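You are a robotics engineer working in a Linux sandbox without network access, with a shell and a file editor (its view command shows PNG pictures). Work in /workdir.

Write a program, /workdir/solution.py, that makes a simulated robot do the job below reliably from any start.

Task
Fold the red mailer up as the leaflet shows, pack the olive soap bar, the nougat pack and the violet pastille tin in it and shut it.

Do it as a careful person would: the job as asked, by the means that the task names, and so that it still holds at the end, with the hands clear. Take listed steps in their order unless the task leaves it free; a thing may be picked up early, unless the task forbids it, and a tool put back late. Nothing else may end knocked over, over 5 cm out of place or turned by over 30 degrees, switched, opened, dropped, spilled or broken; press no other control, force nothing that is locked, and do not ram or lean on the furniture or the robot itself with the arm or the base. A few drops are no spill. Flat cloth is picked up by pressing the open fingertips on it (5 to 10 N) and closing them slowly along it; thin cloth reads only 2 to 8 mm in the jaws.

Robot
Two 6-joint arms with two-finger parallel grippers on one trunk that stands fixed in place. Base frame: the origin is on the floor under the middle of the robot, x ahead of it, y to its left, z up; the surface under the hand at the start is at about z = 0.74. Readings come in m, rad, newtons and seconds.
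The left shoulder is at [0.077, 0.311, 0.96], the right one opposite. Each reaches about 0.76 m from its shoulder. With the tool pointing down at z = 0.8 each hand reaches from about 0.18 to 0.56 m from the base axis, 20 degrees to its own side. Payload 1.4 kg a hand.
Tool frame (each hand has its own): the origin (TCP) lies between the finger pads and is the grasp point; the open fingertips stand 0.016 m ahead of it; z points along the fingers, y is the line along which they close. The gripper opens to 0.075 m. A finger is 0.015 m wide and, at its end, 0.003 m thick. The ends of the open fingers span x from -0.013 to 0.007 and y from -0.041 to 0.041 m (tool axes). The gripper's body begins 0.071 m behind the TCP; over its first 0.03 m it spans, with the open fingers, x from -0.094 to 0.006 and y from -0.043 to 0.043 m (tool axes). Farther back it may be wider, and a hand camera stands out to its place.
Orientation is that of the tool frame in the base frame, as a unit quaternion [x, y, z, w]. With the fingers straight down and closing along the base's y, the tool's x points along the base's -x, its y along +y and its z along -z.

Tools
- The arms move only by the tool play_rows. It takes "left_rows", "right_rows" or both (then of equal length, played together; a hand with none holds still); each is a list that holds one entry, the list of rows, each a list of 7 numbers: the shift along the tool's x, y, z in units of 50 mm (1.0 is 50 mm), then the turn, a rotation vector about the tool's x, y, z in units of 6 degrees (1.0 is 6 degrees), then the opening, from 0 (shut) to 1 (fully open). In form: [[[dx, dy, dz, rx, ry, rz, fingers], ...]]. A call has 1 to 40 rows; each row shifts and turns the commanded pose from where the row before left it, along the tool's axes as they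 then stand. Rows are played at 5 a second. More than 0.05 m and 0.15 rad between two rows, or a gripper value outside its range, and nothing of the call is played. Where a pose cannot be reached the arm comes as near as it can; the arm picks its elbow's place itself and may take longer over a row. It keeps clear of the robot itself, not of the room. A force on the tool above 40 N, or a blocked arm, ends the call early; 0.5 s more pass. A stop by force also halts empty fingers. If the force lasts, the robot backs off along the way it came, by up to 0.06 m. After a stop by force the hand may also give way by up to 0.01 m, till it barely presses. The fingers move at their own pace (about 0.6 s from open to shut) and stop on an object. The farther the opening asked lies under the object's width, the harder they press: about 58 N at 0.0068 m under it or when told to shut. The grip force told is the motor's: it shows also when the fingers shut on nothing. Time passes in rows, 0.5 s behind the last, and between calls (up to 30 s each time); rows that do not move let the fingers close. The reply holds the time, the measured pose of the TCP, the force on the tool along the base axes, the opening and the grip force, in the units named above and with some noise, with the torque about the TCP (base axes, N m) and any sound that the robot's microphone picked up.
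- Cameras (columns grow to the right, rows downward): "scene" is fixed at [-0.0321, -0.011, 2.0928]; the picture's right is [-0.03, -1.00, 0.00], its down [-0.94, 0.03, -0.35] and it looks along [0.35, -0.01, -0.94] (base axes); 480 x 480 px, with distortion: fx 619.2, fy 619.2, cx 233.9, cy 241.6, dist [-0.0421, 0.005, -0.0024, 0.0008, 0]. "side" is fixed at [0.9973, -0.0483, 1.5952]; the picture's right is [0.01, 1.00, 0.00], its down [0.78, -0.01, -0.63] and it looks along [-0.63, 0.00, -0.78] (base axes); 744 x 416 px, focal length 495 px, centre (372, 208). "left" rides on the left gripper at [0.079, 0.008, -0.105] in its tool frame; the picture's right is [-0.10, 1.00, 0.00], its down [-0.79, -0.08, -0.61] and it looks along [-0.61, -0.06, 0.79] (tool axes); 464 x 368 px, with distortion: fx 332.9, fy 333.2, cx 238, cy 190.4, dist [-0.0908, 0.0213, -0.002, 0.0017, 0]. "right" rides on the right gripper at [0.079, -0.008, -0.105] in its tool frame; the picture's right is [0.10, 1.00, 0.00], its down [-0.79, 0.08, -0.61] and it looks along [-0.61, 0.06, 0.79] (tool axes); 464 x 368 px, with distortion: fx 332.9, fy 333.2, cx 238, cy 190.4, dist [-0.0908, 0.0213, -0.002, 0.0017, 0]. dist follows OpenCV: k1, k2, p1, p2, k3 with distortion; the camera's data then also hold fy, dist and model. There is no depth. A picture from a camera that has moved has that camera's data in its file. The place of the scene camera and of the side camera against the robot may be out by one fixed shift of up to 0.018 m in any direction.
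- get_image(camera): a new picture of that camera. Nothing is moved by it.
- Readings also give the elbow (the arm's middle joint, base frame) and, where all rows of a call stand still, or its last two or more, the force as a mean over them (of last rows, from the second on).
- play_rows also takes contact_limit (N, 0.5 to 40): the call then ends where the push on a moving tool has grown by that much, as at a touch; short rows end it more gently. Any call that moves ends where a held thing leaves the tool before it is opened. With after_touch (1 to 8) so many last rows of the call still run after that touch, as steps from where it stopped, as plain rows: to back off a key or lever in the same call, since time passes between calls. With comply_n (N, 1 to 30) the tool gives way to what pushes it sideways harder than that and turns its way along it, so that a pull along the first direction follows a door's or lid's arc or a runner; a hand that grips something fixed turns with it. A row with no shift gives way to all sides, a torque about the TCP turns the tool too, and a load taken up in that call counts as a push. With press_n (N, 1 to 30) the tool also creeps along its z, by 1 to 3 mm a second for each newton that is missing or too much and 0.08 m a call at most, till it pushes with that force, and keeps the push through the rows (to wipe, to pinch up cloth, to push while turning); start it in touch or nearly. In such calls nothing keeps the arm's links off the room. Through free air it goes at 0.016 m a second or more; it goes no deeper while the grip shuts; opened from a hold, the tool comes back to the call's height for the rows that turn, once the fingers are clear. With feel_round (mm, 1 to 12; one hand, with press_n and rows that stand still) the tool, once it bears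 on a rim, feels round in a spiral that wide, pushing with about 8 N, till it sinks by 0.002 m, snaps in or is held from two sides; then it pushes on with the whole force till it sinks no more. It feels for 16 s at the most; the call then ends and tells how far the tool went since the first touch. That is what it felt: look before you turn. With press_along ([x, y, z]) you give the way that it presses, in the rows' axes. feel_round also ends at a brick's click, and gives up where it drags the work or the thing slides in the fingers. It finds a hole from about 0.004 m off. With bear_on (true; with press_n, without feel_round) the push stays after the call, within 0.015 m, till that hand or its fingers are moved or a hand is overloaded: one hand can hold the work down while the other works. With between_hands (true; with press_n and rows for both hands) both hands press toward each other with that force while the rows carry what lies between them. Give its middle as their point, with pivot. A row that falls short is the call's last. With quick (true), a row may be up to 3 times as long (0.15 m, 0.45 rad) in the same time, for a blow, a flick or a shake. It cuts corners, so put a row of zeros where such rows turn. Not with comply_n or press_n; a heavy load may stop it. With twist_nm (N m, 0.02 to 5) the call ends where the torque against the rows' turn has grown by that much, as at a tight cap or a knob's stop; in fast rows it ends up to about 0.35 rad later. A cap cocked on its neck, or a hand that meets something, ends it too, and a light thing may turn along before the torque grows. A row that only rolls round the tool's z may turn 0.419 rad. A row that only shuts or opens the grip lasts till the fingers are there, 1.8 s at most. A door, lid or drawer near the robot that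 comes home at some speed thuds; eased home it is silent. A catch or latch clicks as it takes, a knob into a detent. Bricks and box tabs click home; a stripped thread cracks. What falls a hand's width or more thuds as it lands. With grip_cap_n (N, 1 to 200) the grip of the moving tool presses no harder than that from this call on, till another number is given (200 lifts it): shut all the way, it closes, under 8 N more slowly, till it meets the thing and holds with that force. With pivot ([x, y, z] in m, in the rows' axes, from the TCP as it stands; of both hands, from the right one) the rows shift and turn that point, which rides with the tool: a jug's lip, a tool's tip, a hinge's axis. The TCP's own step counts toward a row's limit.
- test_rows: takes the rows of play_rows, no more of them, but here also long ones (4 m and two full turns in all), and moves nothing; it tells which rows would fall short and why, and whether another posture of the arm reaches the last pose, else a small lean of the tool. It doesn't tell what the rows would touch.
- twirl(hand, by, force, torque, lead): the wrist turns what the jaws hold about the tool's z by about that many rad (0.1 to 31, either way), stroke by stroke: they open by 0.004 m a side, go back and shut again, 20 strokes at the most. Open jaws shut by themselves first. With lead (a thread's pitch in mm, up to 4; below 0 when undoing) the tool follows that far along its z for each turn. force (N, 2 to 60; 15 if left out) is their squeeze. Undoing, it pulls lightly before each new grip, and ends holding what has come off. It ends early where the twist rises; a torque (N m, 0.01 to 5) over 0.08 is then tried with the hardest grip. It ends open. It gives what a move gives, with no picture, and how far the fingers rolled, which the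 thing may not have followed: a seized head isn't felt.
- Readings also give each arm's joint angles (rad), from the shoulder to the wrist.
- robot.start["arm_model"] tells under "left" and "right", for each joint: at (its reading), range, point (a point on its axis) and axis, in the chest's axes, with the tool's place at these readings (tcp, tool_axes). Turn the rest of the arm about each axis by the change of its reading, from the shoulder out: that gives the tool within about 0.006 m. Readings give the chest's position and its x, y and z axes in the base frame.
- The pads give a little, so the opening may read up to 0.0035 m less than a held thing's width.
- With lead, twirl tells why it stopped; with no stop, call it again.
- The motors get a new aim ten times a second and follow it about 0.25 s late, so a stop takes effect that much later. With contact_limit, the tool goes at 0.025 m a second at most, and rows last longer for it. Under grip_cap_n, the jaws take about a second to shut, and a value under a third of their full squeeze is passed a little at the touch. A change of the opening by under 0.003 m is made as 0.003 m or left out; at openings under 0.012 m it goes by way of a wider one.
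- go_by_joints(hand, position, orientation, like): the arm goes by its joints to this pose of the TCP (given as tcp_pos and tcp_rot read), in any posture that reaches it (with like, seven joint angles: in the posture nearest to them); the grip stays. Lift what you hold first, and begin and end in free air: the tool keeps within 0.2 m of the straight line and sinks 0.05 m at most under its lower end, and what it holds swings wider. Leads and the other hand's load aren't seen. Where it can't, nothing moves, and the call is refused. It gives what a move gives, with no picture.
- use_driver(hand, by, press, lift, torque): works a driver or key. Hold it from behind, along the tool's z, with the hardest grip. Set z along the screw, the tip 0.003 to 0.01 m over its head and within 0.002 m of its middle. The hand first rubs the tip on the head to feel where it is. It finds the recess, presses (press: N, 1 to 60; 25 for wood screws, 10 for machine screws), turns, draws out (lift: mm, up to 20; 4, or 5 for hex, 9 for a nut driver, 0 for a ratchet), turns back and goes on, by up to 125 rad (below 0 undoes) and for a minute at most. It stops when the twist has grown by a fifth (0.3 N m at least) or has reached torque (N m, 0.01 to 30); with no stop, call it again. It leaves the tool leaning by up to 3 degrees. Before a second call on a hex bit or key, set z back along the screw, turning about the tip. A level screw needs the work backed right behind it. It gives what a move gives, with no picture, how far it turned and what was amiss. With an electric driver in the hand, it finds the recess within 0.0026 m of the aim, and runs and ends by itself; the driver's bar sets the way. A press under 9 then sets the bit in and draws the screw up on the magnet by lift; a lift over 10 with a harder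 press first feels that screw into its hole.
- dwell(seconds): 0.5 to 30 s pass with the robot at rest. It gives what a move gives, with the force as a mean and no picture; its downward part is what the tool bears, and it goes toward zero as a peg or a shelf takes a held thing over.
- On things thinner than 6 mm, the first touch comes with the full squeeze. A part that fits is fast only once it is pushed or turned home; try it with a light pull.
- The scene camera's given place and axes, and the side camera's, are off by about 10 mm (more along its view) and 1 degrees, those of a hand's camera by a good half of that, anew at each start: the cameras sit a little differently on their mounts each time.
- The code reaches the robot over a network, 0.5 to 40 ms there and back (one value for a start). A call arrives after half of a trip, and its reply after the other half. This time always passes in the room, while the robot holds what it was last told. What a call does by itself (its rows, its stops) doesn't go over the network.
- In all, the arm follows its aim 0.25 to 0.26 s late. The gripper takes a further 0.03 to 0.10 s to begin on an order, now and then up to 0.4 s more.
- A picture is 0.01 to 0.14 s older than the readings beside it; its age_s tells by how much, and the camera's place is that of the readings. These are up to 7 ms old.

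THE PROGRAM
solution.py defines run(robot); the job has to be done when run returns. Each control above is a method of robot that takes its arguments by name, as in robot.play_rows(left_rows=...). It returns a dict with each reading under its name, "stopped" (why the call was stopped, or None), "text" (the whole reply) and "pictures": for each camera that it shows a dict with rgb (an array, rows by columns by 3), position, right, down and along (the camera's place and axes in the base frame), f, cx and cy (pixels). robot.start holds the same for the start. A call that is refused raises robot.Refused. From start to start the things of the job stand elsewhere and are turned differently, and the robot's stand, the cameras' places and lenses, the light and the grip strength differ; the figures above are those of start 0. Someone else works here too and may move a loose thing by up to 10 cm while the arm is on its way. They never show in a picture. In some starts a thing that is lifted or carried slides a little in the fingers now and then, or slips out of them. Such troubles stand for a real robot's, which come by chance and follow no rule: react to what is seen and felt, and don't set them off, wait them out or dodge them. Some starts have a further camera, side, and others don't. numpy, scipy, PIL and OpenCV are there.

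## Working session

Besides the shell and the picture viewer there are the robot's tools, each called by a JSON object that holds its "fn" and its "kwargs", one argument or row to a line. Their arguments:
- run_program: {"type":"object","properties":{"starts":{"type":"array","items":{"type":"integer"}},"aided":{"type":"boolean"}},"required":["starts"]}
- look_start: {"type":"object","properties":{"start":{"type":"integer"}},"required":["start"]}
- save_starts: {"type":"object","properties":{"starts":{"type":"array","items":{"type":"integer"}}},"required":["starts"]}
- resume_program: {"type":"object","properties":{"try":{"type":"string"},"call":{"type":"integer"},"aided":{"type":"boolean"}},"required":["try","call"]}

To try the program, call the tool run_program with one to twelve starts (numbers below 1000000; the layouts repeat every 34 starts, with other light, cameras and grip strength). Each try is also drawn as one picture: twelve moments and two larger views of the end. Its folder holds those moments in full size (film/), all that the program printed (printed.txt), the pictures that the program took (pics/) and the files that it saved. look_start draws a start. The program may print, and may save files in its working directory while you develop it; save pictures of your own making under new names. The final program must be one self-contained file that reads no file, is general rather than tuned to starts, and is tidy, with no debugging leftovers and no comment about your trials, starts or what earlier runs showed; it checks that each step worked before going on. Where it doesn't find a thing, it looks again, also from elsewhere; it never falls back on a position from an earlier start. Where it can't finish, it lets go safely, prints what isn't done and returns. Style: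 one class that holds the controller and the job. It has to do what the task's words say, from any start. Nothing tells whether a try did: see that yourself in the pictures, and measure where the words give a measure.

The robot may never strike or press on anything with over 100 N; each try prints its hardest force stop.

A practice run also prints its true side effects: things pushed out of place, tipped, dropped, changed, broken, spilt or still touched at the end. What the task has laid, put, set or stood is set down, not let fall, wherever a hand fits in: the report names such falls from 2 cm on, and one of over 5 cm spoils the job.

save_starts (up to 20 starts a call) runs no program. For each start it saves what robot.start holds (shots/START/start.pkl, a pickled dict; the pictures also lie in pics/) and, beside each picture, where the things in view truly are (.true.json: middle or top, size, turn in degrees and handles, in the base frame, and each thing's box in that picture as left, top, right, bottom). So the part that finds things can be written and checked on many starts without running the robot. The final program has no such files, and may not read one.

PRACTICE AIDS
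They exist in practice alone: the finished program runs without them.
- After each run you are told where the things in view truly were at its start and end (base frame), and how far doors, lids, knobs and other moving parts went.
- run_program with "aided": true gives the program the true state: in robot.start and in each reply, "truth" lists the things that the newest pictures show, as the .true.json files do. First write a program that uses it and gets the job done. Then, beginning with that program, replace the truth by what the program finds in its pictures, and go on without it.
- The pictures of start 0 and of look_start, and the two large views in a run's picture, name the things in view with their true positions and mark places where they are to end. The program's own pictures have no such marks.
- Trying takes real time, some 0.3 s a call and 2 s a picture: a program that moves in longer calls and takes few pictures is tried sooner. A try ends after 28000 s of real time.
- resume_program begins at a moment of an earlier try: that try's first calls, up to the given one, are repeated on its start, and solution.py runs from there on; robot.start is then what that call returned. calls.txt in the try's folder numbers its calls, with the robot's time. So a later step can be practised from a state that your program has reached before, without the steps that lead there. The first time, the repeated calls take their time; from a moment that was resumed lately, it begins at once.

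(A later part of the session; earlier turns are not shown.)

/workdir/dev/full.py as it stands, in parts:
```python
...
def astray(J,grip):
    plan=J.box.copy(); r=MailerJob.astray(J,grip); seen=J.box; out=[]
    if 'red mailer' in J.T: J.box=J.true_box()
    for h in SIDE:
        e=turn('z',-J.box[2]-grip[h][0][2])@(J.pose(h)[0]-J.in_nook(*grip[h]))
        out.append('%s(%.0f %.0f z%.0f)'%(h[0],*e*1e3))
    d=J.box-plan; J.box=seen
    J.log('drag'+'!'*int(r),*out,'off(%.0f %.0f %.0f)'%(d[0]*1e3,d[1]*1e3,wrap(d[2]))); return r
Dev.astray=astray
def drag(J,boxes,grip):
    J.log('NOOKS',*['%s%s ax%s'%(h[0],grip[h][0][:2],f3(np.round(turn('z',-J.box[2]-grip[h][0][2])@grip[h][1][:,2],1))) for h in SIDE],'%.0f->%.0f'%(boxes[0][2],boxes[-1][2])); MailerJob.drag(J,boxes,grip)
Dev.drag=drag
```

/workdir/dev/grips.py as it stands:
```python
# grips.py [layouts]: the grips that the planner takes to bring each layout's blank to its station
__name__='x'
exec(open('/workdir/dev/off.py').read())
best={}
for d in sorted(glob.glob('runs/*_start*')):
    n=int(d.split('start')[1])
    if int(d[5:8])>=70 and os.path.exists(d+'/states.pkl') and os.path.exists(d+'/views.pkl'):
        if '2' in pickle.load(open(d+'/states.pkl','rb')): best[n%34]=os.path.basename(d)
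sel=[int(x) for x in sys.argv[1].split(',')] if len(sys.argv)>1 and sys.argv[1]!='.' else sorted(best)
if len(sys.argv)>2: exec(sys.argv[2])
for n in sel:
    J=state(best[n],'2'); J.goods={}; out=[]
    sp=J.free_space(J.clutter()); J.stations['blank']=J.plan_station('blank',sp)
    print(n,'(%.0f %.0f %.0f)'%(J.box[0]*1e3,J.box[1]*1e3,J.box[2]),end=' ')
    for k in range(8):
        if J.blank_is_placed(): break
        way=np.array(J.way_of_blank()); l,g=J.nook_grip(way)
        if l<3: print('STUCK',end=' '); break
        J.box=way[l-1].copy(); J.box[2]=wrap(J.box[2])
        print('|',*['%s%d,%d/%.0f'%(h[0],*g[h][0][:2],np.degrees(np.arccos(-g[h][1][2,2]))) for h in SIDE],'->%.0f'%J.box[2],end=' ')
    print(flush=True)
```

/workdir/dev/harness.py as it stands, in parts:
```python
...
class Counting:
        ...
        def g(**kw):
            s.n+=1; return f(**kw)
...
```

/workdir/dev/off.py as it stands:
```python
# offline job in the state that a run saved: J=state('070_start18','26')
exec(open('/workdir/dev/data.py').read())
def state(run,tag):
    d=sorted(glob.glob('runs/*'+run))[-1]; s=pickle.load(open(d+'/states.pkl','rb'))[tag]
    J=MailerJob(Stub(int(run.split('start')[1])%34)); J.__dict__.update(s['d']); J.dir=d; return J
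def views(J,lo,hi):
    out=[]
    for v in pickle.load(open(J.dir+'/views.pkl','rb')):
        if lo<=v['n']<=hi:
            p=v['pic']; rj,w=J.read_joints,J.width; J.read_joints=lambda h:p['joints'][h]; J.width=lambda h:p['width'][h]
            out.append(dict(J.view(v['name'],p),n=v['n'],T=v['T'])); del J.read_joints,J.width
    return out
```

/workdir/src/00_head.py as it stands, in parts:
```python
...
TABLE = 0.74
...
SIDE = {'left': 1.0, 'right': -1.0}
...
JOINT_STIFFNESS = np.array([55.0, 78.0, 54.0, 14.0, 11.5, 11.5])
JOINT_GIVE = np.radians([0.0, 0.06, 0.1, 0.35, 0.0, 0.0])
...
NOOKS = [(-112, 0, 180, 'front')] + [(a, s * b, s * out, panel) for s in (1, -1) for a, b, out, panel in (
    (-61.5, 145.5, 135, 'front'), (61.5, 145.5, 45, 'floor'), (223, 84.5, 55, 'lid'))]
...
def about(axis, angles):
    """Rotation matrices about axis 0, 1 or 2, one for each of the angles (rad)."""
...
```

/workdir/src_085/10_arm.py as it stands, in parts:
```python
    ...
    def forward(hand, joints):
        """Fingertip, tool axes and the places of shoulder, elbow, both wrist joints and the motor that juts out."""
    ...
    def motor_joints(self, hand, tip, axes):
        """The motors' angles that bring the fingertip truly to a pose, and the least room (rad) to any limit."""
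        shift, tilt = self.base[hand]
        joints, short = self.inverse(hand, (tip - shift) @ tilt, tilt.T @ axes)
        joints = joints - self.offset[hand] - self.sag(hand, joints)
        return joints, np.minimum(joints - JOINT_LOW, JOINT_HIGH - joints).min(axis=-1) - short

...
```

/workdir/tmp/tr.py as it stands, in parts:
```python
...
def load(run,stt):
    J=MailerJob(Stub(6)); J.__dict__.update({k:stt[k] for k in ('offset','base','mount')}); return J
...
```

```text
truly, at the start (base frame, m): red mailer middle [0.492, -0.077, 0.741], turned 10.0 degrees; olive soap bar middle [0.309, 0.22, 0.748], turned 145.0 degrees; red mailer inside top [0.491, -0.073, 0.743], turned 10.0 degrees; nougat pack middle [0.442, -0.261, 0.748], turned 69.0 degrees; violet pastille tin middle [0.457, 0.266, 0.748], turned -7.0 degrees; red mailer left lid wing middle [0.359, 0.072, 0.741], turned to 0.0 degrees (shut 90.0, open 0.0); red mailer left inner wall middle [0.301, -0.111, 0.741], turned to 0.0 degrees (shut 90.0, open 0.0); red mailer left wall top middle [0.335, -0.105, 0.741], turned to 0.0 degrees (shut 90.0, open 0.0); red mailer left outer wall middle [0.369, -0.099, 0.741], turned to -0.0 degrees (shut 90.0, open 0.0); red mailer left front ear middle [0.395, -0.179, 0.741], turned to -0.0 degrees (shut 90.0, open 0.0); red mailer tuck flap middle [0.449, 0.169, 0.741], turned to -0.0 degrees (shut 90.0, open 0.0); red mailer left back ear middle [0.365, -0.014, 0.741], turned to 0.0 degrees (shut 90.0, open 0.0); red mailer lid middle [0.463, 0.09, 0.741], turned to -0.0 degrees (shut 90.0, open 0.0); red mailer back wall middle [0.477, 0.008, 0.741], turned to -0.0 degrees (shut 90.0, open 0.0); red mailer front wall middle [0.507, -0.161, 0.741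], turned to 0.0 degrees (shut 90.0, open 0.0); small tower leg middle [0.299, -0.364, 0.766], turned -90.0 degrees
truly, at the end (base frame, m): red mailer middle [0.406, 0.063, 0.742], turned -150.0 degrees; olive soap bar middle [0.321, 0.268, 0.748], turned 130.0 degrees; red mailer inside top [0.408, 0.059, 0.743], turned -150.0 degrees; nougat pack middle [0.358, -0.278, 0.748], turned 70.0 degrees; violet pastille tin middle [0.548, 0.288, 0.749], turned -12.0 degrees; red mailer front wall middle [0.363, 0.136, 0.742], turned to 0.0 degrees (shut 90.0, open 0.0); red mailer left front ear middle [0.462, 0.193, 0.742], turned to 0.0 degrees (shut 90.0, open 0.0); small tower leg middle [0.299, -0.496, 0.766], turned 0.0 degrees; small tower leg middle [0.299, -0.553, 0.766], turned -90.0 degrees; small tower leg middle [0.305, -0.433, 0.766], turned 90.0 degrees; small tower leg middle [0.299, -0.364, 0.766], turned -90.0 degrees; red mailer right front ear middle [0.265, 0.078, 0.742], turned to 0.0 degrees (shut 90.0, open 0.0)
truly, parts that move: red mailer left lid wing turns from 90 (shut) to 0 (open) degrees: 0 at the start, 0 to 0 on the way, -0 at the end; red mailer left inner wall turns from 90 (shut) to 0 (open) degrees: 0 at the start, -0.1 to 0 on the way, -0.1 at the end; red mailer left wall top turns from 90 (shut) to 0 (open) degrees: 0 at the start, 0 to 0.1 on the way, 0.1 at the end; red mailer left outer wall turns from 90 (shut) to 0 (open) degrees: -0 at the start, -0.4 to 0.1 on the way, 0 at the end; red mailer left front ear turns from 90 (shut) to 0 (open) degrees: -0 at the start, -0 to 0.8 on the way, 0 at the end; red mailer tuck flap turns from 90 (shut) to 0 (open) degrees: -0 at the start, -0 to -0 on the way, 0 at the end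; red mailer left back ear turns from 90 (shut) to 0 (open) degrees: 0 at the start, 0 to 0 on the way, 0 at the end; red mailer lid turns from 90 (shut) to 0 (open) degrees: -0 at the start, -0 to -0 on the way, 0 at the end
While turning the blank: stopped in row 4 (right hand): the force on the tool passed its limit at 40 N (the readings are from after the stop); the commanded pose is now the measured one

start 3410: the program ran to its end; ended at 152 s after 95 calls; force stops 0; side effects: none; picture: runs/089_start3410/film.png
truly, at the start (base frame, m): red mailer middle [0.328, 0.044, 0.741], turned -86.0 degrees; olive soap bar middle [0.47, 0.3, 0.748], turned -91.0 degrees; red mailer inside top [0.332, 0.044, 0.743], turned -86.0 degrees; nougat pack middle [0.406, -0.271, 0.748], turned -111.0 degrees; violet pastille tin middle [0.466, 0.207, 0.748], turned -25.0 degrees; red mailer left wall top middle [0.318, 0.204, 0.741], turned to 0.0 degrees (shut 90.0, open 0.0); red mailer left inner wall middle [0.316, 0.238, 0.741], turned to 0.0 degrees (shut 90.0, open 0.0); red mailer left outer wall middle [0.321, 0.169, 0.741], turned to -0.0 degrees (shut 90.0, open 0.0); red mailer right front ear middle [0.251, -0.075, 0.741], turned to -0.0 degrees (shut 90.0, open 0.0); red mailer left back ear middle [0.405, 0.163, 0.741], turned to 0.0 degrees (shut 90.0, open 0.0); red mailer right outer wall middle [0.336, -0.081, 0.741], turned to -0.0 degrees (shut 90.0, open 0.0); red mailer left front ear middle [0.237, 0.153, 0.741], turned to -0.0 degrees (shut 90.0, open 0.0); red mailer right wall top middle [0.338, -0.115, 0.741], turned to 0.0 degrees (shut 90.0, open 0.0); red mailer front wall middle [0.243, 0.039, 0.741], turned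 to 0.0 degrees (shut 90.0, open 0.0); red mailer right inner wall middle [0.34, -0.15, 0.741], turned to 0.0 degrees (shut 90.0, open 0.0); red mailer right back ear middle [0.419, -0.064, 0.741], turned to 0.0 degrees (shut 90.0, open 0.0)
truly, at the end (base frame, m): red mailer middle [0.411, 0.059, 0.742], turned -156.0 degrees; olive soap bar middle [0.47, 0.3, 0.748], turned -91.0 degrees; red mailer inside top [0.413, 0.055, 0.743], turned -156.0 degrees; nougat pack middle [0.406, -0.271, 0.748], turned -111.0 degrees; violet pastille tin middle [0.58, 0.279, 0.749], turned -29.0 degrees; small tower leg middle [0.249, -0.496, 0.766], turned 0.0 degrees; small tower leg middle [0.249, -0.553, 0.766], turned -90.0 degrees; small tower leg middle [0.255, -0.433, 0.766], turned 90.0 degrees; small tower leg middle [0.249, -0.364, 0.766], turned -90.0 degrees; red mailer front wall middle [0.377, 0.137, 0.742], turned to 0.0 degrees (shut 90.0, open 0.0); narrow tower shaft middle [0.29, -0.61, 0.761], turned -90.0 degrees; red mailer left front ear middle [0.481, 0.182, 0.742], turned to 0.1 degrees (shut 90.0, open 0.0); tower arch middle [0.318, -0.47, 0.762], turned -90.0 degrees; red mailer right front ear middle [0.273, 0.09, 0.742], turned to 0.0 degrees (shut 90.0, open 0.0); tower arch middle [0.318, -0.385, 0.762], turned -90.0 degrees
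truly, parts that move: red mailer left wall top turns from 90 (shut) to 0 (open) degrees: 0 at the start, 0 to 0.2 on the way, 0.2 at the end; red mailer left inner wall turns from 90 (shut) to 0 (open) degrees: 0 at the start, 0 to 0.1 on the way, 0.1 at the end; red mailer left outer wall turns from 90 (shut) to 0 (open) degrees: -0 at the start, -0 to -0 on the way, -0 at the end; red mailer right front ear turns from 90 (shut) to 0 (open) degrees: -0 at the start, -0 to -0 on the way, 0 at the end; red mailer left back ear turns from 90 (shut) to 0 (open) degrees: 0 at the start, 0 to 0 on the way, 0 at the end; red mailer right outer wall turns from 90 (shut) to 0 (open) degrees: -0 at the start, -0 to -0 on the way, 0 at the end; red mailer left front ear turns from 90 (shut) to 0 (open) degrees: -0 at the start, -0 to 1.2 on the way, 0.1 at the end; red mailer right wall top turns from 90 (shut) to 0 (open) degrees: 0 at the start, 0 to 0 on the way, 0 at the end

start 3429: the program ran to its end; ended at 124 s after 65 calls; force stops 0; side effects: none; picture: runs/089_start3429/film.png
truly, at the start (base frame, m): red mailer middle [0.373, 0.033, 0.741], turned 179.0 degrees; olive soap bar middle [0.452, 0.192, 0.748], turned -99.0 degrees; red mailer inside top [0.373, 0.029, 0.743], turned 179.0 degrees; nougat pack middle [0.363, -0.357, 0.748], turned -70.0 degrees; violet pastille tin middle [0.252, 0.23, 0.748], turned -59.0 degrees; red mailer right lid wing middle [0.266, -0.136, 0.741], turned to 0.0 degrees (shut 90.0, open 0.0); red mailer lid middle [0.371, -0.137, 0.741], turned to -0.0 degrees (shut 90.0, open 0.0); red mailer back wall middle [0.372, -0.053, 0.741], turned to -0.0 degrees (shut 90.0, open 0.0); red mailer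 right back ear middle [0.258, -0.05, 0.741], turned to 0.0 degrees (shut 90.0, open 0.0); red mailer tuck flap middle [0.37, -0.217, 0.741], turned to -0.0 degrees (shut 90.0, open 0.0); red mailer right outer wall middle [0.248, 0.034, 0.741], turned to -0.0 degrees (shut 90.0, open 0.0); red mailer left lid wing middle [0.476, -0.138, 0.741], turned to 0.0 degrees (shut 90.0, open 0.0); red mailer front wall middle [0.374, 0.118, 0.741], turned to 0.0 degrees (shut 90.0, open 0.0); red mailer right wall top middle [0.213, 0.035, 0.741], turned to -0.0 degrees (shut 90.0, open 0.0); red mailer right front ear middle [0.26, 0.118, 0.741], turned to -0.0 degrees (shut 90.0, open 0.0); red mailer left back ear middle [0.486, -0.053, 0.741], turned to 0.0 degrees (shut 90.0, open 0.0)
truly, at the end (base frame, m): red mailer middle [0.408, -0.036, 0.742], turned -156.0 degrees; olive soap bar middle [0.452, 0.192, 0.748], turned -99.0 degrees; red mailer inside top [0.409, -0.04, 0.743], turned -156.0 degrees; nougat pack middle [0.363, -0.357, 0.748], turned -70.0 degrees; violet pastille tin middle [0.252, 0.23, 0.748], turned -59.0 degrees; small tower leg middle [0.249, -0.464, 0.766], turned -90.0 degrees; small tower leg middle [0.255, -0.533, 0.766], turned 90.0 degrees; small tower leg middle [0.249, -0.596, 0.766], turned 0.0 degrees; small tower leg middle [0.249, -0.653, 0.766], turned -90.0 degrees; tower arch middle [0.318, -0.485, 0.762], turned -90.0 degrees; tower arch middle [0.318, -0.57, 0.762], turned -90.0 degrees; narrow tower shaft middle [0.29, -0.71, 0.761], turned -90.0 degrees
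truly, parts that move: red mailer right lid wing turns from 90 (shut) to 0 (open) degrees: 0 at the start, 0 to 0.2 on the way, 0.2 at the end; red mailer lid turns from 90 (shut) to 0 (open) degrees: -0 at the start, -0 to -0 on the way, 0 at the end; red mailer back wall turns from 90 (shut) to 0 (open) degrees: -0 at the start, -0 to -0 on the way, 0 at the end; red mailer right back ear turns from 90 (shut) to 0 (open) degrees: 0 at the start, 0 to 0.1 on the way, 0.1 at the end; red mailer tuck flap turns from 90 (shut) to 0 (open) degrees: -0 at the start, -0 to -0 on the way, 0 at the end; red mailer right outer wall turns from 90 (shut) to 0 (open) degrees: -0 at the start, -0 to -0 on the way, 0 at the end; red mailer left lid wing turns from 90 (shut) to 0 (open) degrees: 0 at the start, 0 to 0 on the way, 0 at the end; red mailer front wall turns from 90 (shut) to 0 (open) degrees: 0 at the start, 0 to 0 on the way, -0 at the end

start 3418: the program ran to its end; ended at 268 s after 173 calls; force stops 0; side effects: none; picture: runs/089_start3418/film.png
truly, at the start (base frame, m): red mailer middle [0.465, 0.078, 0.741], turned -95.0 degrees; olive soap bar middle [0.739, 0.255, 0.748], turned -54.0 degrees; red mailer inside top [0.469, 0.078, 0.743], turned -95.0 degrees; nougat pack middle [0.687, -0.244, 0.748], turned -126.0 degrees; violet pastille tin middle [0.607, 0.302, 0.748], turned 111.0 degrees; red mailer right front ear middle [0.371, -0.027, 0.741], turned to -0.0 degrees (shut 90.0, open 0.0); red mailer right wall top middle [0.451, -0.081, 0.741], turned to 0.0 degrees (shut 90.0, open 0.0); red mailer right inner wall middle [0.448, -0.115, 0.741], turned to 0.0 degrees (shut 90.0, open 0.0); red mailer right outer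 wall middle [0.454, -0.046, 0.741], turned to -0.0 degrees (shut 90.0, open 0.0); red mailer left front ear middle [0.392, 0.199, 0.741], turned to -0.0 degrees (shut 90.0, open 0.0); red mailer front wall middle [0.38, 0.086, 0.741], turned to -0.0 degrees (shut 90.0, open 0.0); red mailer left wall top middle [0.48, 0.237, 0.741], turned to 0.0 degrees (shut 90.0, open 0.0); red mailer left outer wall middle [0.477, 0.203, 0.741], turned to -0.0 degrees (shut 90.0, open 0.0); red mailer left inner wall middle [0.483, 0.272, 0.741], turned to 0.0 degrees (shut 90.0, open 0.0); red mailer right back ear middle [0.539, -0.043, 0.741], turned to 0.0 degrees (shut 90.0, open 0.0); small tower leg middle [0.449, -0.314, 0.766], turned -90.0 degrees
truly, at the end (base frame, m): red mailer middle [0.467, 0.107, 0.742], turned -155.0 degrees; olive soap bar middle [0.739, 0.255, 0.748], turned -54.0 degrees; red mailer inside top [0.468, 0.103, 0.743], turned -155.0 degrees; nougat pack middle [0.687, -0.244, 0.748], turned -126.0 degrees; violet pastille tin middle [0.625, 0.342, 0.749], turned 105.0 degrees; small tower leg middle [0.449, -0.446, 0.766], turned 0.0 degrees; small tower leg middle [0.449, -0.503, 0.766], turned -90.0 degrees; small tower leg middle [0.455, -0.383, 0.766], turned 90.0 degrees; small tower leg middle [0.449, -0.314, 0.766], turned -90.0 degrees; tower arch middle [0.518, -0.42, 0.762], turned -90.0 degrees; narrow tower shaft middle [0.49, -0.56, 0.761], turned -90.0 degrees; tower arch middle [0.518, -0.335, 0.762], turned -90.0 degrees; tower arch middle [0.57, -0.42, 0.762], turned -90.0 degrees; tower arch middle [0.57, -0.335, 0.762], turned -90.0 degrees; large tower leg middle [0.637, -0.417, 0.773], turned -90.0 degrees
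truly, parts that move: red mailer right front ear turns from 90 (shut) to 0 (open) degrees: -0 at the start, -0 to -0 on the way, 0 at the end; red mailer right wall top turns from 90 (shut) to 0 (open) degrees: 0 at the start, 0 to 0.1 on the way, 0.1 at the end; red mailer right inner wall turns from 90 (shut) to 0 (open) degrees: 0 at the start, 0 to 0 on the way, 0 at the end; red mailer right outer wall turns from 90 (shut) to 0 (open) degrees: -0 at the start, -0 to -0 on the way, -0 at the end; red mailer left front ear turns from 90 (shut) to 0 (open) degrees: -0 at the start, -0 to 1.4 on the way, 0 at the end; red mailer front wall turns from 90 (shut) to 0 (open) degrees: -0 at the start, -0 to -0 on the way, 0 at the end; red mailer left wall top turns from 90 (shut) to 0 (open) degrees: 0 at the start, 0 to 0.1 on the way, 0.1 at the end; red mailer left outer wall turns from 90 (shut) to 0 (open) degrees: -0 at the start, -0 to 0.3 on the way, 0.2 at the end

start 3428: the program ran to its end; ended at 164 s after 91 calls; force stops 0; side effects: none; picture: runs/089_start3428/film.png
truly, at the start (base frame, m): red mailer middle [0.485, -0.128, 0.741], turned -112.0 degrees; olive soap bar middle [0.676, 0.065, 0.748], turned 102.0 degrees; red mailer inside top [0.488, -0.13, 0.743], turned -112.0 degrees; nougat pack middle [0.516, -0.387, 0.748], turned -93.0 degrees; violet pastille tin middle [0.418, 0.167, 0.748], turned 115.0 degrees; red mailer right front ear middle [0.364, -0.202, 0.741], turned to -0.0 degrees (shut 90.0, open 0.0); red mailer front wall middle [0.406, -0.096, 0.741], turned to 0.0 degrees (shut 90.0, open 0.0); red mailer right outer wall middle [0.437, -0.244, 0.741], turned to -0.0 degrees (shut 90.0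, open 0.0); red mailer right wall top middle [0.424, -0.276, 0.741], turned to 0.0 degrees (shut 90.0, open 0.0); red mailer right inner wall middle [0.411, -0.308, 0.741], turned to 0.0 degrees (shut 90.0, open 0.0); red mailer left front ear middle [0.45, 0.009, 0.741], turned to -0.0 degrees (shut 90.0, open 0.0); red mailer right back ear middle [0.519, -0.265, 0.741], turned to 0.0 degrees (shut 90.0, open 0.0); red mailer back wall middle [0.564, -0.161, 0.741], turned to -0.0 degrees (shut 90.0, open 0.0); red mailer left outer wall middle [0.532, -0.013, 0.741], turned to -0.0 degrees (shut 90.0, open 0.0); small tower leg middle [0.399, -0.464, 0.766], turned -90.0 degrees; red mailer left wall top middle [0.545, 0.02, 0.741], turned to 0.0 degrees (shut 90.0, open 0.0)
truly, at the end (base frame, m): red mailer middle [0.436, -0.048, 0.742], turned -152.0 degrees; olive soap bar middle [0.599, 0.182, 0.748], turned 50.0 degrees; red mailer inside top [0.438, -0.052, 0.743], turned -152.0 degrees; nougat pack middle [0.516, -0.387, 0.748], turned -93.0 degrees; violet pastille tin middle [0.418, 0.167, 0.748], turned 115.0 degrees
truly, parts that move: red mailer right front ear turns from 90 (shut) to 0 (open) degrees: -0 at the start, -0 to -0 on the way, 0 at the end; red mailer front wall turns from 90 (shut) to 0 (open) degrees: 0 at the start, 0 to 0 on the way, 0 at the end; red mailer right outer wall turns from 90 (shut) to 0 (open) degrees: -0 at the start, -0 to -0 on the way, -0 at the end; red mailer right wall top turns from 90 (shut) to 0 (open) degrees: 0 at the start, 0 to 0.1 on the way, 0.1 at the end; red mailer right inner wall turns from 90 (shut) to 0 (open) degrees: 0 at the start, 0 to 0 on the way, 0 at the end; red mailer left front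 ear turns from 90 (shut) to 0 (open) degrees: -0 at the start, -0 to 0.2 on the way, 0.2 at the end; red mailer right back ear turns from 90 (shut) to 0 (open) degrees: 0 at the start, 0 to 0.2 on the way, 0.2 at the end; red mailer back wall turns from 90 (shut) to 0 (open) degrees: -0 at the start, -0 to -0 on the way, -0 at the end
```

```bash
cd /workdir && cat > dev/dg <<'E'
#!/bin/bash
# dg RUN [starts]: drag logs
/workdir/dev/lg $1 ${2:-.} 'turning blank' | grep -E '^==|turning blank' | sed -E 's/ \| = B\([^)]*\)( d\([^)]*\))?( e\([^)]*\))?//g; s/ \| ~ UNREACH[^|]*/ U/g; s/ turning blank \| NOOKS//; s/stopped in row[^|]*//; s/\.5//g' | sed 's/ | drag/;/g' | cut -c1-520
E
chmod +x dev/dg; dev/dg 089
```

```text
== 089_start3403
#80 7 l(61, -145) ax[-.1 -.4 -.9] r(-61, 145) ax[-.1 .2 -1] 114->219;! l(9 16 z-1) r(-31 58 z5) off(-18 -12 -11) 
#97 8 l(61, -145) ax[-.1 -.4 -.9] r(-61, 145) ax[-.1 .2 -1] 119->228; l(12 18 z-0) r(-0 4 z1) off(-17 -11 -12);! l(16 20 z1) r(-2 6 z0) off(-39 -18 -21) 
#115 9 l(61, -145) ax[-.1 -.2 -1] r(-61, 145) ax[-.1 .2 -1] 127->232; l(13 18 z-1) r(7 1 z1) off(-10 -12 -13);! l(25 30 z0) r(-1 2 z-0) off(-30 -29 -23) 
#134 10 l(61, -145) ax[-.1 -.2 -1] r(-61, 145) ax[-0 .2 -1] 132->227; l(9 19 z-0) r(4 0 z1) off(-10 -14 -13);! l(20 28 z1) r(-1 3 z0) off(-28 -30 -23) 
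#154 11 l(61, -145) ax[0 0 -1] r(-61, 145) ax[0 0 -1] 136->215; l(7 12 z0) r(-3 5 z1) off(-16 -17 -11); l(8 11 z0) r(-5 3 z1) off(-11 -18 -11); l(5 6 z1) r(-8 1 z1) off(14 -9 -3); l(4 5 z2) r(-9 1 z-1) off(19 -5 -3); l(5 5 z2) r(-9 1 z0) off(21 -3 -5); l(4 6 z2) r(-8 4 z1) off(24 -2 -9)
#186 12 l(-61, -145) ax[0 0 -1] r(61, 145) ax[-.2 .1 -1] -162->-94; l(-7 4 z-0) r(0 0 z1) off(-9 -7 -7); l(-6 1 z1) r(-3 -5 z1) off(-10 -10 -6); l(-3 2 z1) r(-5 -3 z0) off(2 0 -1); l(-4 5 z2) r(-8 -1 z1) off(-3 -14 -7); l(-1 2 z2) r(-7 -2 z0) off(-5 -24 -9); l(-0 6 z2) r(-10 -1 z-1) off(-4 -27 -10) 
#218 13 l(-112, 0) ax[0 0 -1] r(223, 84) ax[.1 .2 -1] -102->-66; l(0 10 z0) r(-1 6 z1) off(6 -8 -9); l(-2 4 z1) r(0 11 z1) off(2 -1 -3); l(-1 4 z1) r(-0 12 z1) off(2 0 -2); l(-1 2 z1) r(-1 11 z0) off(1 0 -2) 
== 089_start3409
#57 6 l(-112, 0) ax[0 0 -1] r(223, -84) ax[0 0 -1] -114->-66; l(-2 8 z-2) r(-0 -1 z1) off(8 -2 -1); l(-1 8 z-1) r(-0 -4 z1) off(9 -3 -2); l(-1 7 z-1) r(-0 -6 z0) off(8 -1 -1); l(-2 6 z0) r(-0 -7 z0) off(9 2 0) 
== 089_start3410
#57 6 l(-61, 145) ax[0 0 -1] r(61, -145) ax[0 0 -1] 4->-66; l(9 4 z1) r(-5 -0 z-0) off(-10 -1 6); l(-2 -1 z1) r(-5 -1 z-1) off(-23 -1 11); l(-3 -1 z1) r(-4 0 z0) off(-24 1 10); l(-3 1 z1) r(-3 2 z-0) off(-24 2 10); l(-4 3 z1) r(-5 0 z0) off(-6 -2 5); l(-4 3 z1) r(-5 1 z1) off(-13 -4 10); l(-6 4 z1) r(-1 -2 z0) off(2 -2 0); l(-5 6 z1) r(-1 -1 z1) off(2 -2 0) 
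== 089_start3418
#60 6 l(-61, 145) ax[0 0 -1] r(61, -145) ax[0 0 -1] -5->-56; l(-2 2 z1) r(-4 -1 z1) off(8 1 2); l(-2 0 z0) r(-9 -3 z0) off(8 -2 2); l(-2 1 z-0) r(-8 -0 z0) off(-4 -5 5); l(-4 1 z-0) r(-7 0 z1) off(-16 -7 9); l(-6 -0 z-0) r(-8 -2 z1) off(-25 -8 13); l(-5 4 z-1) r(-5 -3 z0) off(0 -6 1); l(-6 3 z-1) r(-5 -3 z1) off(1 -5 0) 
#94 7 l(-61, 145) ax[0 -.2 -1] r(223, -84) ax[0 0 -1] -56->-70; l(-6 4 z-0) r(1 -11 z1) off(1 6 2); l(-7 4 z-1) r(2 -10 z1) off(-5 8 4); l(-6 4 z-0) r(1 -10 z1) off(-10 7 6); l(-7 3 z-1) r(2 -12 z2) off(-13 8 8) 
#121 8 l(-61, 145) ax[0 -.2 -1] r(223, -84) ax[0 0 -1] -62->-70; l(-1 -0 z-1) r(10 -7 z1) off(-1 1 2); l(-2 -2 z0) r(10 -7 z1) off(-6 3 4); l(-2 -3 z-1) r(11 -8 z0) off(-10 5 6); l(-3 -1 z-1) r(7 -5 z1) off(-14 7 7) 
#147 9 l(-61, 145) ax[0 -.2 -1] r(223, -84) ax[0 0 -1] -63->-70; l(-6 4 z-1) r(4 -5 z1) off(-1 -4 1); l(-5 3 z0) r(2 -6 z0) off(-5 -4 2); l(-4 4 z-0) r(-1 -4 z1) off(-9 -4 3); l(-7 3 z-1) r(-1 -5 z1) off(-12 -2 5) 
== 089_start3428
#65 7 l(-61, 145) ax[-.2 -.1 -1] r(61, -145) ax[0 0 -1] -22->-64; l(-1 1 z1) r(-6 -2 z1) off(2 -2 2); l(-3 3 z1) r(-5 1 z1) off(1 -3 1); l(-4 1 z1) r(-5 -1 z1) off(-2 -7 2); l(-3 4 z1) r(-3 1 z1) off(-5 -9 1) 
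== 089_start3429
#36 5 l(-61, 145) ax[0 0 -1] r(223, -84) ax[0 0 -1] -91->-66; l(-8 4 z-1) r(-0 1 z2) off(1 -1 -1); l(-8 4 z-0) r(-1 5 z1) off(0 3 -2); l(-9 4 z-1) r(-0 2 z1) off(0 4 -1); l(-9 3 z-1) r(1 1 z0) off(-0 4 0) 
== 089_start3432
#36 5 l(-112, 0) ax[-0 -.2 -1] r(223, 84) ax[.1 .2 -1] -117->-66; l(-5 4 z0) r(5 15 z0) off(-2 1 -4);! l(-5 4 z0) r(7 20 z0) off(-1 3 -4) 
#60 6 l(-112, 0) ax[0 0 -1] r(223, -84) ax[0 0 -1] -96->-66; l(-3 8 z1) r(4 -9 z1) off(3 -4 -3); l(-3 7 z0) r(4 -9 z1) off(8 0 -1); l(-3 9 z1) r(1 -6 z1) off(6 2 -2); l(-2 7 z1) r(-0 -5 z1) off(4 3 -2) 
== 089_start6811
#76 7 l(-61, -145) ax[.2 -.3 -.9] r(223, 84) ax[0 0 -1] 163->267; l(-8 1 z-2) r(0 5 z1) off(2 1 -3); l(-7 1 z-1) r(-1 7 z1) off(1 1 -3); l(-7 0 z-1) r(-1 6 z2) off(3 2 -1); l(-7 1 z-1) r(-1 7 z1) off(-1 2 -2); l(-6 2 z0) r(-1 6 z1) off(1 1 -2); l(-6 2 z1) r(-1 6 z0) off(3 1 -1); l(-5 1 z2) r(-2 4 z1) off(4 2 -0); l(-4 3 z2) r(-2 3 z-1) off(5 2 -1); l(-3 5 z3) r(-2 4 z-0) off(7 2 -2); l(-2 3 z3) r(-4 3 z-1) off(8 1 -2) 
#122 8 l(-112, 0) ax[0 0 -1] r(223, -84) ax[0 0 -1] -95->-66; l(-1 8 z0) r(6 -14 z0) off(6 -7 1); l(-1 6 z-0) r(6 -16 z1) off(7 -2 2); l(-1 7 z1) r(7 -15 z0) off(9 1 1); l(-1 6 z1) r(5 -14 z-0) off(8 2 1) 
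== 089_start6812
#87 10 l(61, 145) ax[-.2 0 -1] r(-61, -145) ax[.2 .1 -1] 88->-34; l(4 -4 z2) r(1 -12 z-2) off(13 -3 7); l(2 -2 z2) r(0 -7 z-1) off(7 -5 4); l(2 -5 z2) r(0 -10 z-1) off(6 -8 6); l(1 -3 z2) r(-6 -5 z1) off(3 -11 5); l(1 -3 z2) r(-5 -5 z0) off(5 -5 3); l(0 -1 z1) r(-7 -3 z1) off(5 -6 3); l(-3 -1 z0) r(-6 -5 z1) off(3 -4 3); l(-5 1 z0) r(-8 -3 z1) off(2 -4 2); l(-5 0 z-0) r(-7 -3 z3) off(-4 -4 3); l(-5 0 z1) r(-4 -5 z3) off(-3 -5 5) 
#132 11 l(-61, 145) ax[0 0 -1] r(61, -145) ax[0 0 -1] -28->-66; l(8 6 z1) r(-8 2 z1) off(-10 -4 4); l(-2 -2 z1) r(-8 0 z1) off(-26 -3 8); l(-5 4 z0) r(-6 1 z1) off(-7 -4 1); l(-5 4 z0) r(-5 1 z1) off(-4 -3 -1) 
== 089_start6813
#52 6 l(-61, -145) ax[.1 -.2 -1] r(223, 84) ax[0 0 -1] 155->271 U| ~ UNREACH left [.6132 .1463 .752] -.06434 [.3286 1.336 523 1.106 134 -1.787] U| ~ UNREACH left [.6132 .1463 .752] -.06434 [.3286 1.336 523 1.106 134 -1.787] U| ~ UNREACH left [.6132 .1463 .752] -.06434 [.3286 1.336 523 1.106 134 -1.787] | ~ STOP [('right', "row 28: the arm would meet the robot's body; short by .006 m and .017 rad")] U| drag l(-7 5 z0) r(0 7 z3) off(-4 3 -7); l(-8 5 z1) r(-1 8 z3) off(1 8 -5); l(-8 4 z1) r(0 4 z3) off(6 7 -2); l(-6 3
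#101 7 l(-61, 145) ax[.1 -.2 -1] r(61, -145) ax[0 0 -1] -91->-66; l(3 11 z-0) r(17 0 z2) off(7 2 -6); l(1 12 z-1) r(4 2 z2) off(6 -3 -6); l(-1 9 z-0) r(2 2 z2) off(6 5 -7); l(-2 8 z1) r(1 3 z2) off(5 9 -7) 
== 089_start6814
#104 8 l(61, -145) ax[-.2 -0 -1] r(61, 145) ax[-.2 0 -1] 166->289;! l(16 21 z1) r(13 -2 z1) off(6 -14 -11) 
#121 9 l(61, -145) ax[-.2 -0 -1] r(61, 145) ax[-.2 0 -1] 167->289; l(10 14 z2) r(2 0 z2) off(15 -5 -8); l(10 14 z2) r(2 -0 z1) off(10 -12 -14); l(8 13 z3) r(2 -2 z0) off(11 -14 -14); l(8 14 z3) r(4 -3 z1) off(28 0 -8); l(8 12 z3) r(4 -6 z0) off(28 3 -7);! l(15 19 z3) r(5 -9 z0) off(29 11 -5)
#156 10 l(-61, -145) ax[0 0 -1] r(223, 84) ax[0 0 -1] -134->-86; l(0 9 z2) r(-2 3 z0) off(5 -4 -3); l(-3 5 z3) r(-2 1 z0) off(4 -0 -2); l(-4 7 z2) r(-1 3 z-0) off(5 1 -2); l(-2 6 z2) r(-4 3 z-0) off(6 1 -2); l(-0 7 z2) r(-4 3 z-0) off(7 1 -2); l(1 7 z2) r(-6 2 z-1) off(6 2 -1) 
#187 11 l(-112, 0) ax[0 0 -1] r(223, -84) ax[0 0 -1] -87->-66; l(-1 12 z2) r(-0 -2 z1) off(10 -1 -2); l(-1 9 z2) r(-1 -3 z2) off(11 -1 -1); l(-1 9 z2) r(-2 -3 z1) off(10 0 -1); l(-1 8 z2) r(-1 -5 z1) off(9 1 -1) 
== 089_start6833
#89 8 l(61, 145) ax[-.2 -0 -1] r(-112, 0) ax[-.1 .2 -1] 100->-59; l(2 -2 z1) r(1 -10 z-1) off(4 2 8); l(2 -4 z2) r(1 -9 z0) off(6 0 7); l(3 -4 z2) r(1 -10 z1) off(12 -2 9); l(2 -3 z1) r(-1 -6 z2) off(13 -2 8); l(1 -1 z1) r(-1 -4 z2) off(13 -5 9); l(2 -1 z1) r(-2 -5 z3) off(16 -14 14);! l(2 -1 z0) r(0 -9 z3) off(24 -23 21) 
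#123 9 l(-61, 145) ax[0 0 -1] r(61, -145) ax[0 0 -1] 22->-66 | ~ STOP 
#149 13 l(-61, 145) ax[0 0 -1] r(61, -145) ax[0 0 -1] 22->-66; l(1 -1 z1) r(-11 -1 z-2) off(13 1 3); l(2 -0 z0) r(-9 0 z-1) off(7 -4 3); l(2 -2 z1) r(-8 0 z-0) off(1 -6 3); l(1 -1 z0) r(-7 0 z0) off(4 -3 1); l(0 -1 z0) r(-8 -1 z0) off(0 -6 3); l(-2 -2 z-0) r(-7 -1 z1) off(2 -4 1); l(-4 -0 z-1) r(-7 -2 z2) off(-5 -3 4); l(-4 1 z-1) r(-6 -0 z2) off(-15 -2 6) 
#186 14 l(-61, 145) ax[0 0 -1] r(61, -145) ax[0 0 -1] -59->-66; l(0 6 z-1) r(-4 1 z2) off(-0 3 1); l(0 5 z-1) r(-4 0 z1) off(-5 3 3); l(0 5 z-1) r(-4 1 z2) off(-9 3 4); l(0 5 z-1) r(-4 1 z2) off(-14 3 6) 
```

```bash
cd /workdir && dev/tr 089_start6833 123 138 | cut -c1-200; grep -n "force on the tool passed" -A12 runs/089_start6833/texts.txt | cut -c1-260 | head -40; dev/lg 089 6833 | grep '#123' | cut -c1-600;  dev/lg 088 6813 | grep -E '#161|#84' | grep -o 'off([^)]*) | ~ STOP.*' | cut -c1-400; dev/tr 088_start6813 140 150 r;  dev/tr 088_start6813 168 180 r; sed -n '/--.*call/p' runs/089_start6833/calls.txt | head -3; python3 - <<'E'
import pickle
s=pickle.load(open('/workdir/runs/089_start6833/states.pkl','rb'))['2']['d']
print({k:s[k] for k in('near','left','right')})
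E
```

```text
#124 l at [-74 152 11] err [-1 -2 -1] F [-1 -0 2] cmdF [0 0 0] w 0.0
#125 l at [-74 155 11] err [-0 0 -1] F [-3 3 2] cmdF [0 0 0] w 0.0
#128 l at [-74 156 11] err [-0 1 -1] F [-2 1 0] cmdF [0 0 0] w 0.0
#128 r at [70 -158 10] err [-1 0 -2] F [-0 0 1] cmdF [0 0 0] w 0.0
#129 l at [-74 156 11] err [-0 1 -1] F [-1 0 1] cmdF [0 0 0] w 0.0
#129 r at [70 -156 9] err [-2 2 -3] F [11 0 -2] cmdF [0 0 0] w 0.0
#130 l at [-74 156 11] err [-0 1 -1] F [-1 1 -1] cmdF [0 0 0] w 0.0
#130 r at [72 -159 12] err [-0 -1 0] F [-6 -0 1] cmdF [0 0 0] w 0.0
#133 l at [-75 156 2] err [-11 11 2] F [-0 -0 0] cmdF [1 -3 -4] w 0.0
#133 r at [70 -159 -0] err [8 -11 -0] F [0 0 -1] cmdF [-1 3 -4] w 0.0
#136 l at [-75 158 2] err [-0 2 -0] F [-0 0 2] cmdF [0 0 0] w 22.0
#136 r at [70 -159 -0] err [0 0 0] F [1 -0 -0] cmdF [0 0 0] w 0.0
#137 l at [-75 157 108] err [-0 1 -3] F [-1 -0 -1] cmdF [0 0 0] w 22.0
#137 r at [70 -159 -0] err [0 0 0] F [0 0 0] cmdF [0 0 0] w 0.0
#138 l at [-74 157 108] err [1 1 -3] F [0 -0 -0] cmdF [0 0 0] w 22.0
#138 r at [72 -159 -1] err [2 0 -0] F [3 1 -0] cmdF [0 0 0] w 22.0
1714:stopped in row 4 (right hand): the force on the tool passed its limit at 40 N (the readings are from after the stop); the commanded pose is now the measured one
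1715-#134 ['stopped', 'text', 'taken', 'truth', 'pictures']
1716-taken
1717-#135 ['stopped', 'text', 'taken', 'truth', 'pictures']
1718-taken
1719-#136 ['stopped', 'text', 'clock', 'chest position', 'chest axes', 'stops so far', 'truth', 'pictures']
1720-clock: 212.1
1721-left_tcp_pos: [0.3054, 0.0886, 0.7565]
1722-left_tcp_rot: [-0.358, 0.934, -0.005, 0.011]
1723-left_ft_force: [-0.3, 0.3, 1.8]
1724-left_mean force: [0.1, 0.05, 1.35]
1725-left_torque: [0.01, -0.04, 0.02]
1726-left_grip_width: 0.022
#123 9 turning blank | NOOKS l(-61.5, 145.5) ax[0 0 -1] r(61.5, -145.5) ax[0 0 -1] 22->-66 | = B(432 -23 22) | = B(432 -23 22) | ~ STOP stopped in row 4 (right hand): the force on the tool passed its limit at 40 N (the readings are from after the []
off(96 -50 -70) | ~ STOP stopped in row 6 (right hand): the force on the tool passed its limit at 40 N (the readings are from after the []
off(-1 -16 -8) | ~ STOP stopped in row 6 (right hand): the force on the tool passed its limit at 40 N (the readings are from after the []
#143 r at [154 247 64] err [-1 -3 3] F [-0 0 1] cmdF [0 0 0] w 74.9
#145 r at [137 241 37] err [1 -2 1] F [5 0 2] cmdF [0 0 0] w 58.1
#146 r at [137 243 34] err [1 -0 -1] F [1 -2 1] cmdF [0 0 0] w 58.1
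#147 r at [134 244 36] err [-2 0 0] F [2 -0 0] cmdF [0 0 0] w 58.1
#148 r at [134 243 35] err [-1 0 -0] F [-1 -0 -0] cmdF [0 0 0] w 58.1
#149 r at [135 244 35] err [-0 1 -0] F [2 -0 -1] cmdF [0 0 0] w 58.1
#150 r at [131 241 5] err [3 1 -2] F [2 -1 -0] cmdF [0 0 -1] w 58.1
#170 r at [232 97 3] err [9 10 3] F [8 5 9] cmdF [-2 -2 -3] w 0.0
#171 r at [243 66 2] err [20 -21 2] F [9 -7 17] cmdF [-3 0 -3] w 0.0
#174 r at [232 70 4] err [9 -17 4] F [-0 -1 1] cmdF [-3 0 -3] w 0.0
#177 r at [232 70 4] err [0 0 0] F [0 -1 0] cmdF [0 0 0] w 0.0
#178 r at [232 70 4] err [0 0 0] F [-0 -0 1] cmdF [0 0 0] w 0.0
#179 r at [227 71 5] err [-5 1 1] F [0 -0 1] cmdF [0 0 0] w 22.0
#180 r at [242 69 109] err [1 -1 -4] F [3 -2 -2] cmdF [0 0 0] w 22.0
{'near': np.float64(0.22800000000000015), 'left': np.float64(0.348000000000001), 'right': np.float64(-0.33999999999999964)}
```

```bash
cd /workdir && python3 - <<'E'
s=open('dev/grips.py').read()
s=s.replace("        J.box=way[l-1]","""        rho={}
        for h in SIDE:
            nk,ax=g[h]; bx=way[:l]; tips=bx*[1,1,0]+about(2,np.radians(bx[:,2]))@[nk[0]/1e3,nk[1]/1e3,TABLE]
            d=np.gradient(tips,axis=0); d/=np.linalg.norm(d,axis=1)[:,None]; q=J.motor_joints(h,tips,ax)[0]
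            t=J.forward(h,q[:,None]+1e-5*np.eye(7,6,-1))[0]; Jc=(t[:,1:]-t[:,:1])/1e-5
            C=np.einsum('nji,j,njk->nik',Jc,1/JOINT_STIFFNESS+JOINT_GIVE,Jc)
            rho[h]=np.einsum('ni,ni->n',C[:,2],d)/C[:,2,2]
        J.box=way[l-1]""")
s=s.replace("'->%.0f'%J.box[2],end=' ')","'->%.0f'%J.box[2],*[h[0]+str(np.round(10*rho[h][::max(1,l//6)]).astype(int)) for h in SIDE],end=' ')")
open('dev/grips.py','w').write(s)
E
export OMP_NUM_THREADS=1; python3 dev/grips.py 3,9,10,11,12,13,14,18,28,29,32,33,1,16
```

```text
3 (457 -190 114) | l61,-145/24 r-61,145/12 ->-141 l[-6 -7 -9 -9 -9 -8 -5 -1] r[17 16 13 11  8  6  4  3] | l-61,-145/0 r223,84/0 ->-94 l[-8 -8 -8 -7 -6 -5 -3 -2] r[14 14 13 12 11 10  9  8] | l-112,0/0 r223,-84/0 ->-66 l[-8 -8 -8 -8 -8 -7 -7] r[14 14 13 13 12 12 11] 
9 (508 111 -114) | l-112,0/0 r223,-84/0 ->-66 l[ -7  -8  -9 -10 -10 -11 -11] r[0 2 5 6 8 8 9] 
10 (326 44 4) | l-61,145/0 r61,-145/0 ->-66 l[10 11 11 10  9  7  6] r[-9 -9 -8 -5  0  4  7] 
11 (529 -88 163) | l-61,-145/24 r223,84/0 ->-93 l[ -6  -8  -9 -11 -11  -9  -4] r[-6 -1  6 11 13 11  9] | l-61,145/12 r223,-84/0 ->-66 l[ -6  -6  -7  -8  -8  -9 -10] r[12 13 13 13 13 12 12] 
12 (460 -246 88) | l61,145/12 r-61,-145/12 ->-34 l[-7 -6 -4  0  4  6  7] r[ -6  -9 -11 -13 -14 -10   0] | l-61,145/0 r61,-145/0 ->-66 l[7 7 7 7 7 7 7] r[-10  -9  -8  -6  -4  -2   0] 
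13 (482 33 155) | l-61,-145/12 r223,84/0 ->-89 l[ -5  -8 -10 -12 -13 -12  -7] r[-6 -4 -1  4  8  9  8] | l-61,145/12 r61,-145/0 ->-66 l[-6 -7 -7 -8 -8 -9 -9] r[-6 -5 -5 -4 -3 -3 -2] 
14 (528 -177 166) | l61,-145/12 r61,145/12 ->-71 l[-6 -6 -4  1  6  9] r[11 10  8  6  4  3] 
18 (462 79 -5) | l-61,145/0 r61,-145/0 ->-56 l[10 10 10 10  9  8  7] r[-7 -7 -6 -6 -5 -4 -2] | l-61,145/12 r223,-84/0 ->-70 l[8 8 8 8 7 7 7] r[-7 -8 -8 -8 -8 -8 -8] 
28 (482 -129 -22) | l-61,145/12 r61,-145/0 ->-64 l[1 2 4 5 6 7] r[-8 -9 -8 -8 -7 -6] 
29 (370 33 -91) | l-61,145/0 r223,-84/0 ->-66 l[7 6 4 2 1 0 0] r[ 8  9 10 10 10 10 10] 
32 (498 -54 -117) | l-112,0/12 r223,84/12 ->-66 l[-8 -8 -8 -7 -6 -5 -4] r[11 11 10  9  8  6  5] 
33 (490 -77 100) | l61,145/12 r-112,0/12 ->-59 l[-10  -6   2   8  10   8] r[-9 -9 -3  7 11 10] 
1 (399 63 28) | l-61,145/0 r61,-145/12 ->-66 l[-3  4  8  9  9  8  7] r[-8 -9 -9 -9 -6 -2  2] 
16 (332 4 6) | l-61,145/0 r61,-145/0 ->-66 l[6 8 9 9 8 7 6] r[-9 -8 -6 -3  1  4  7] 
```

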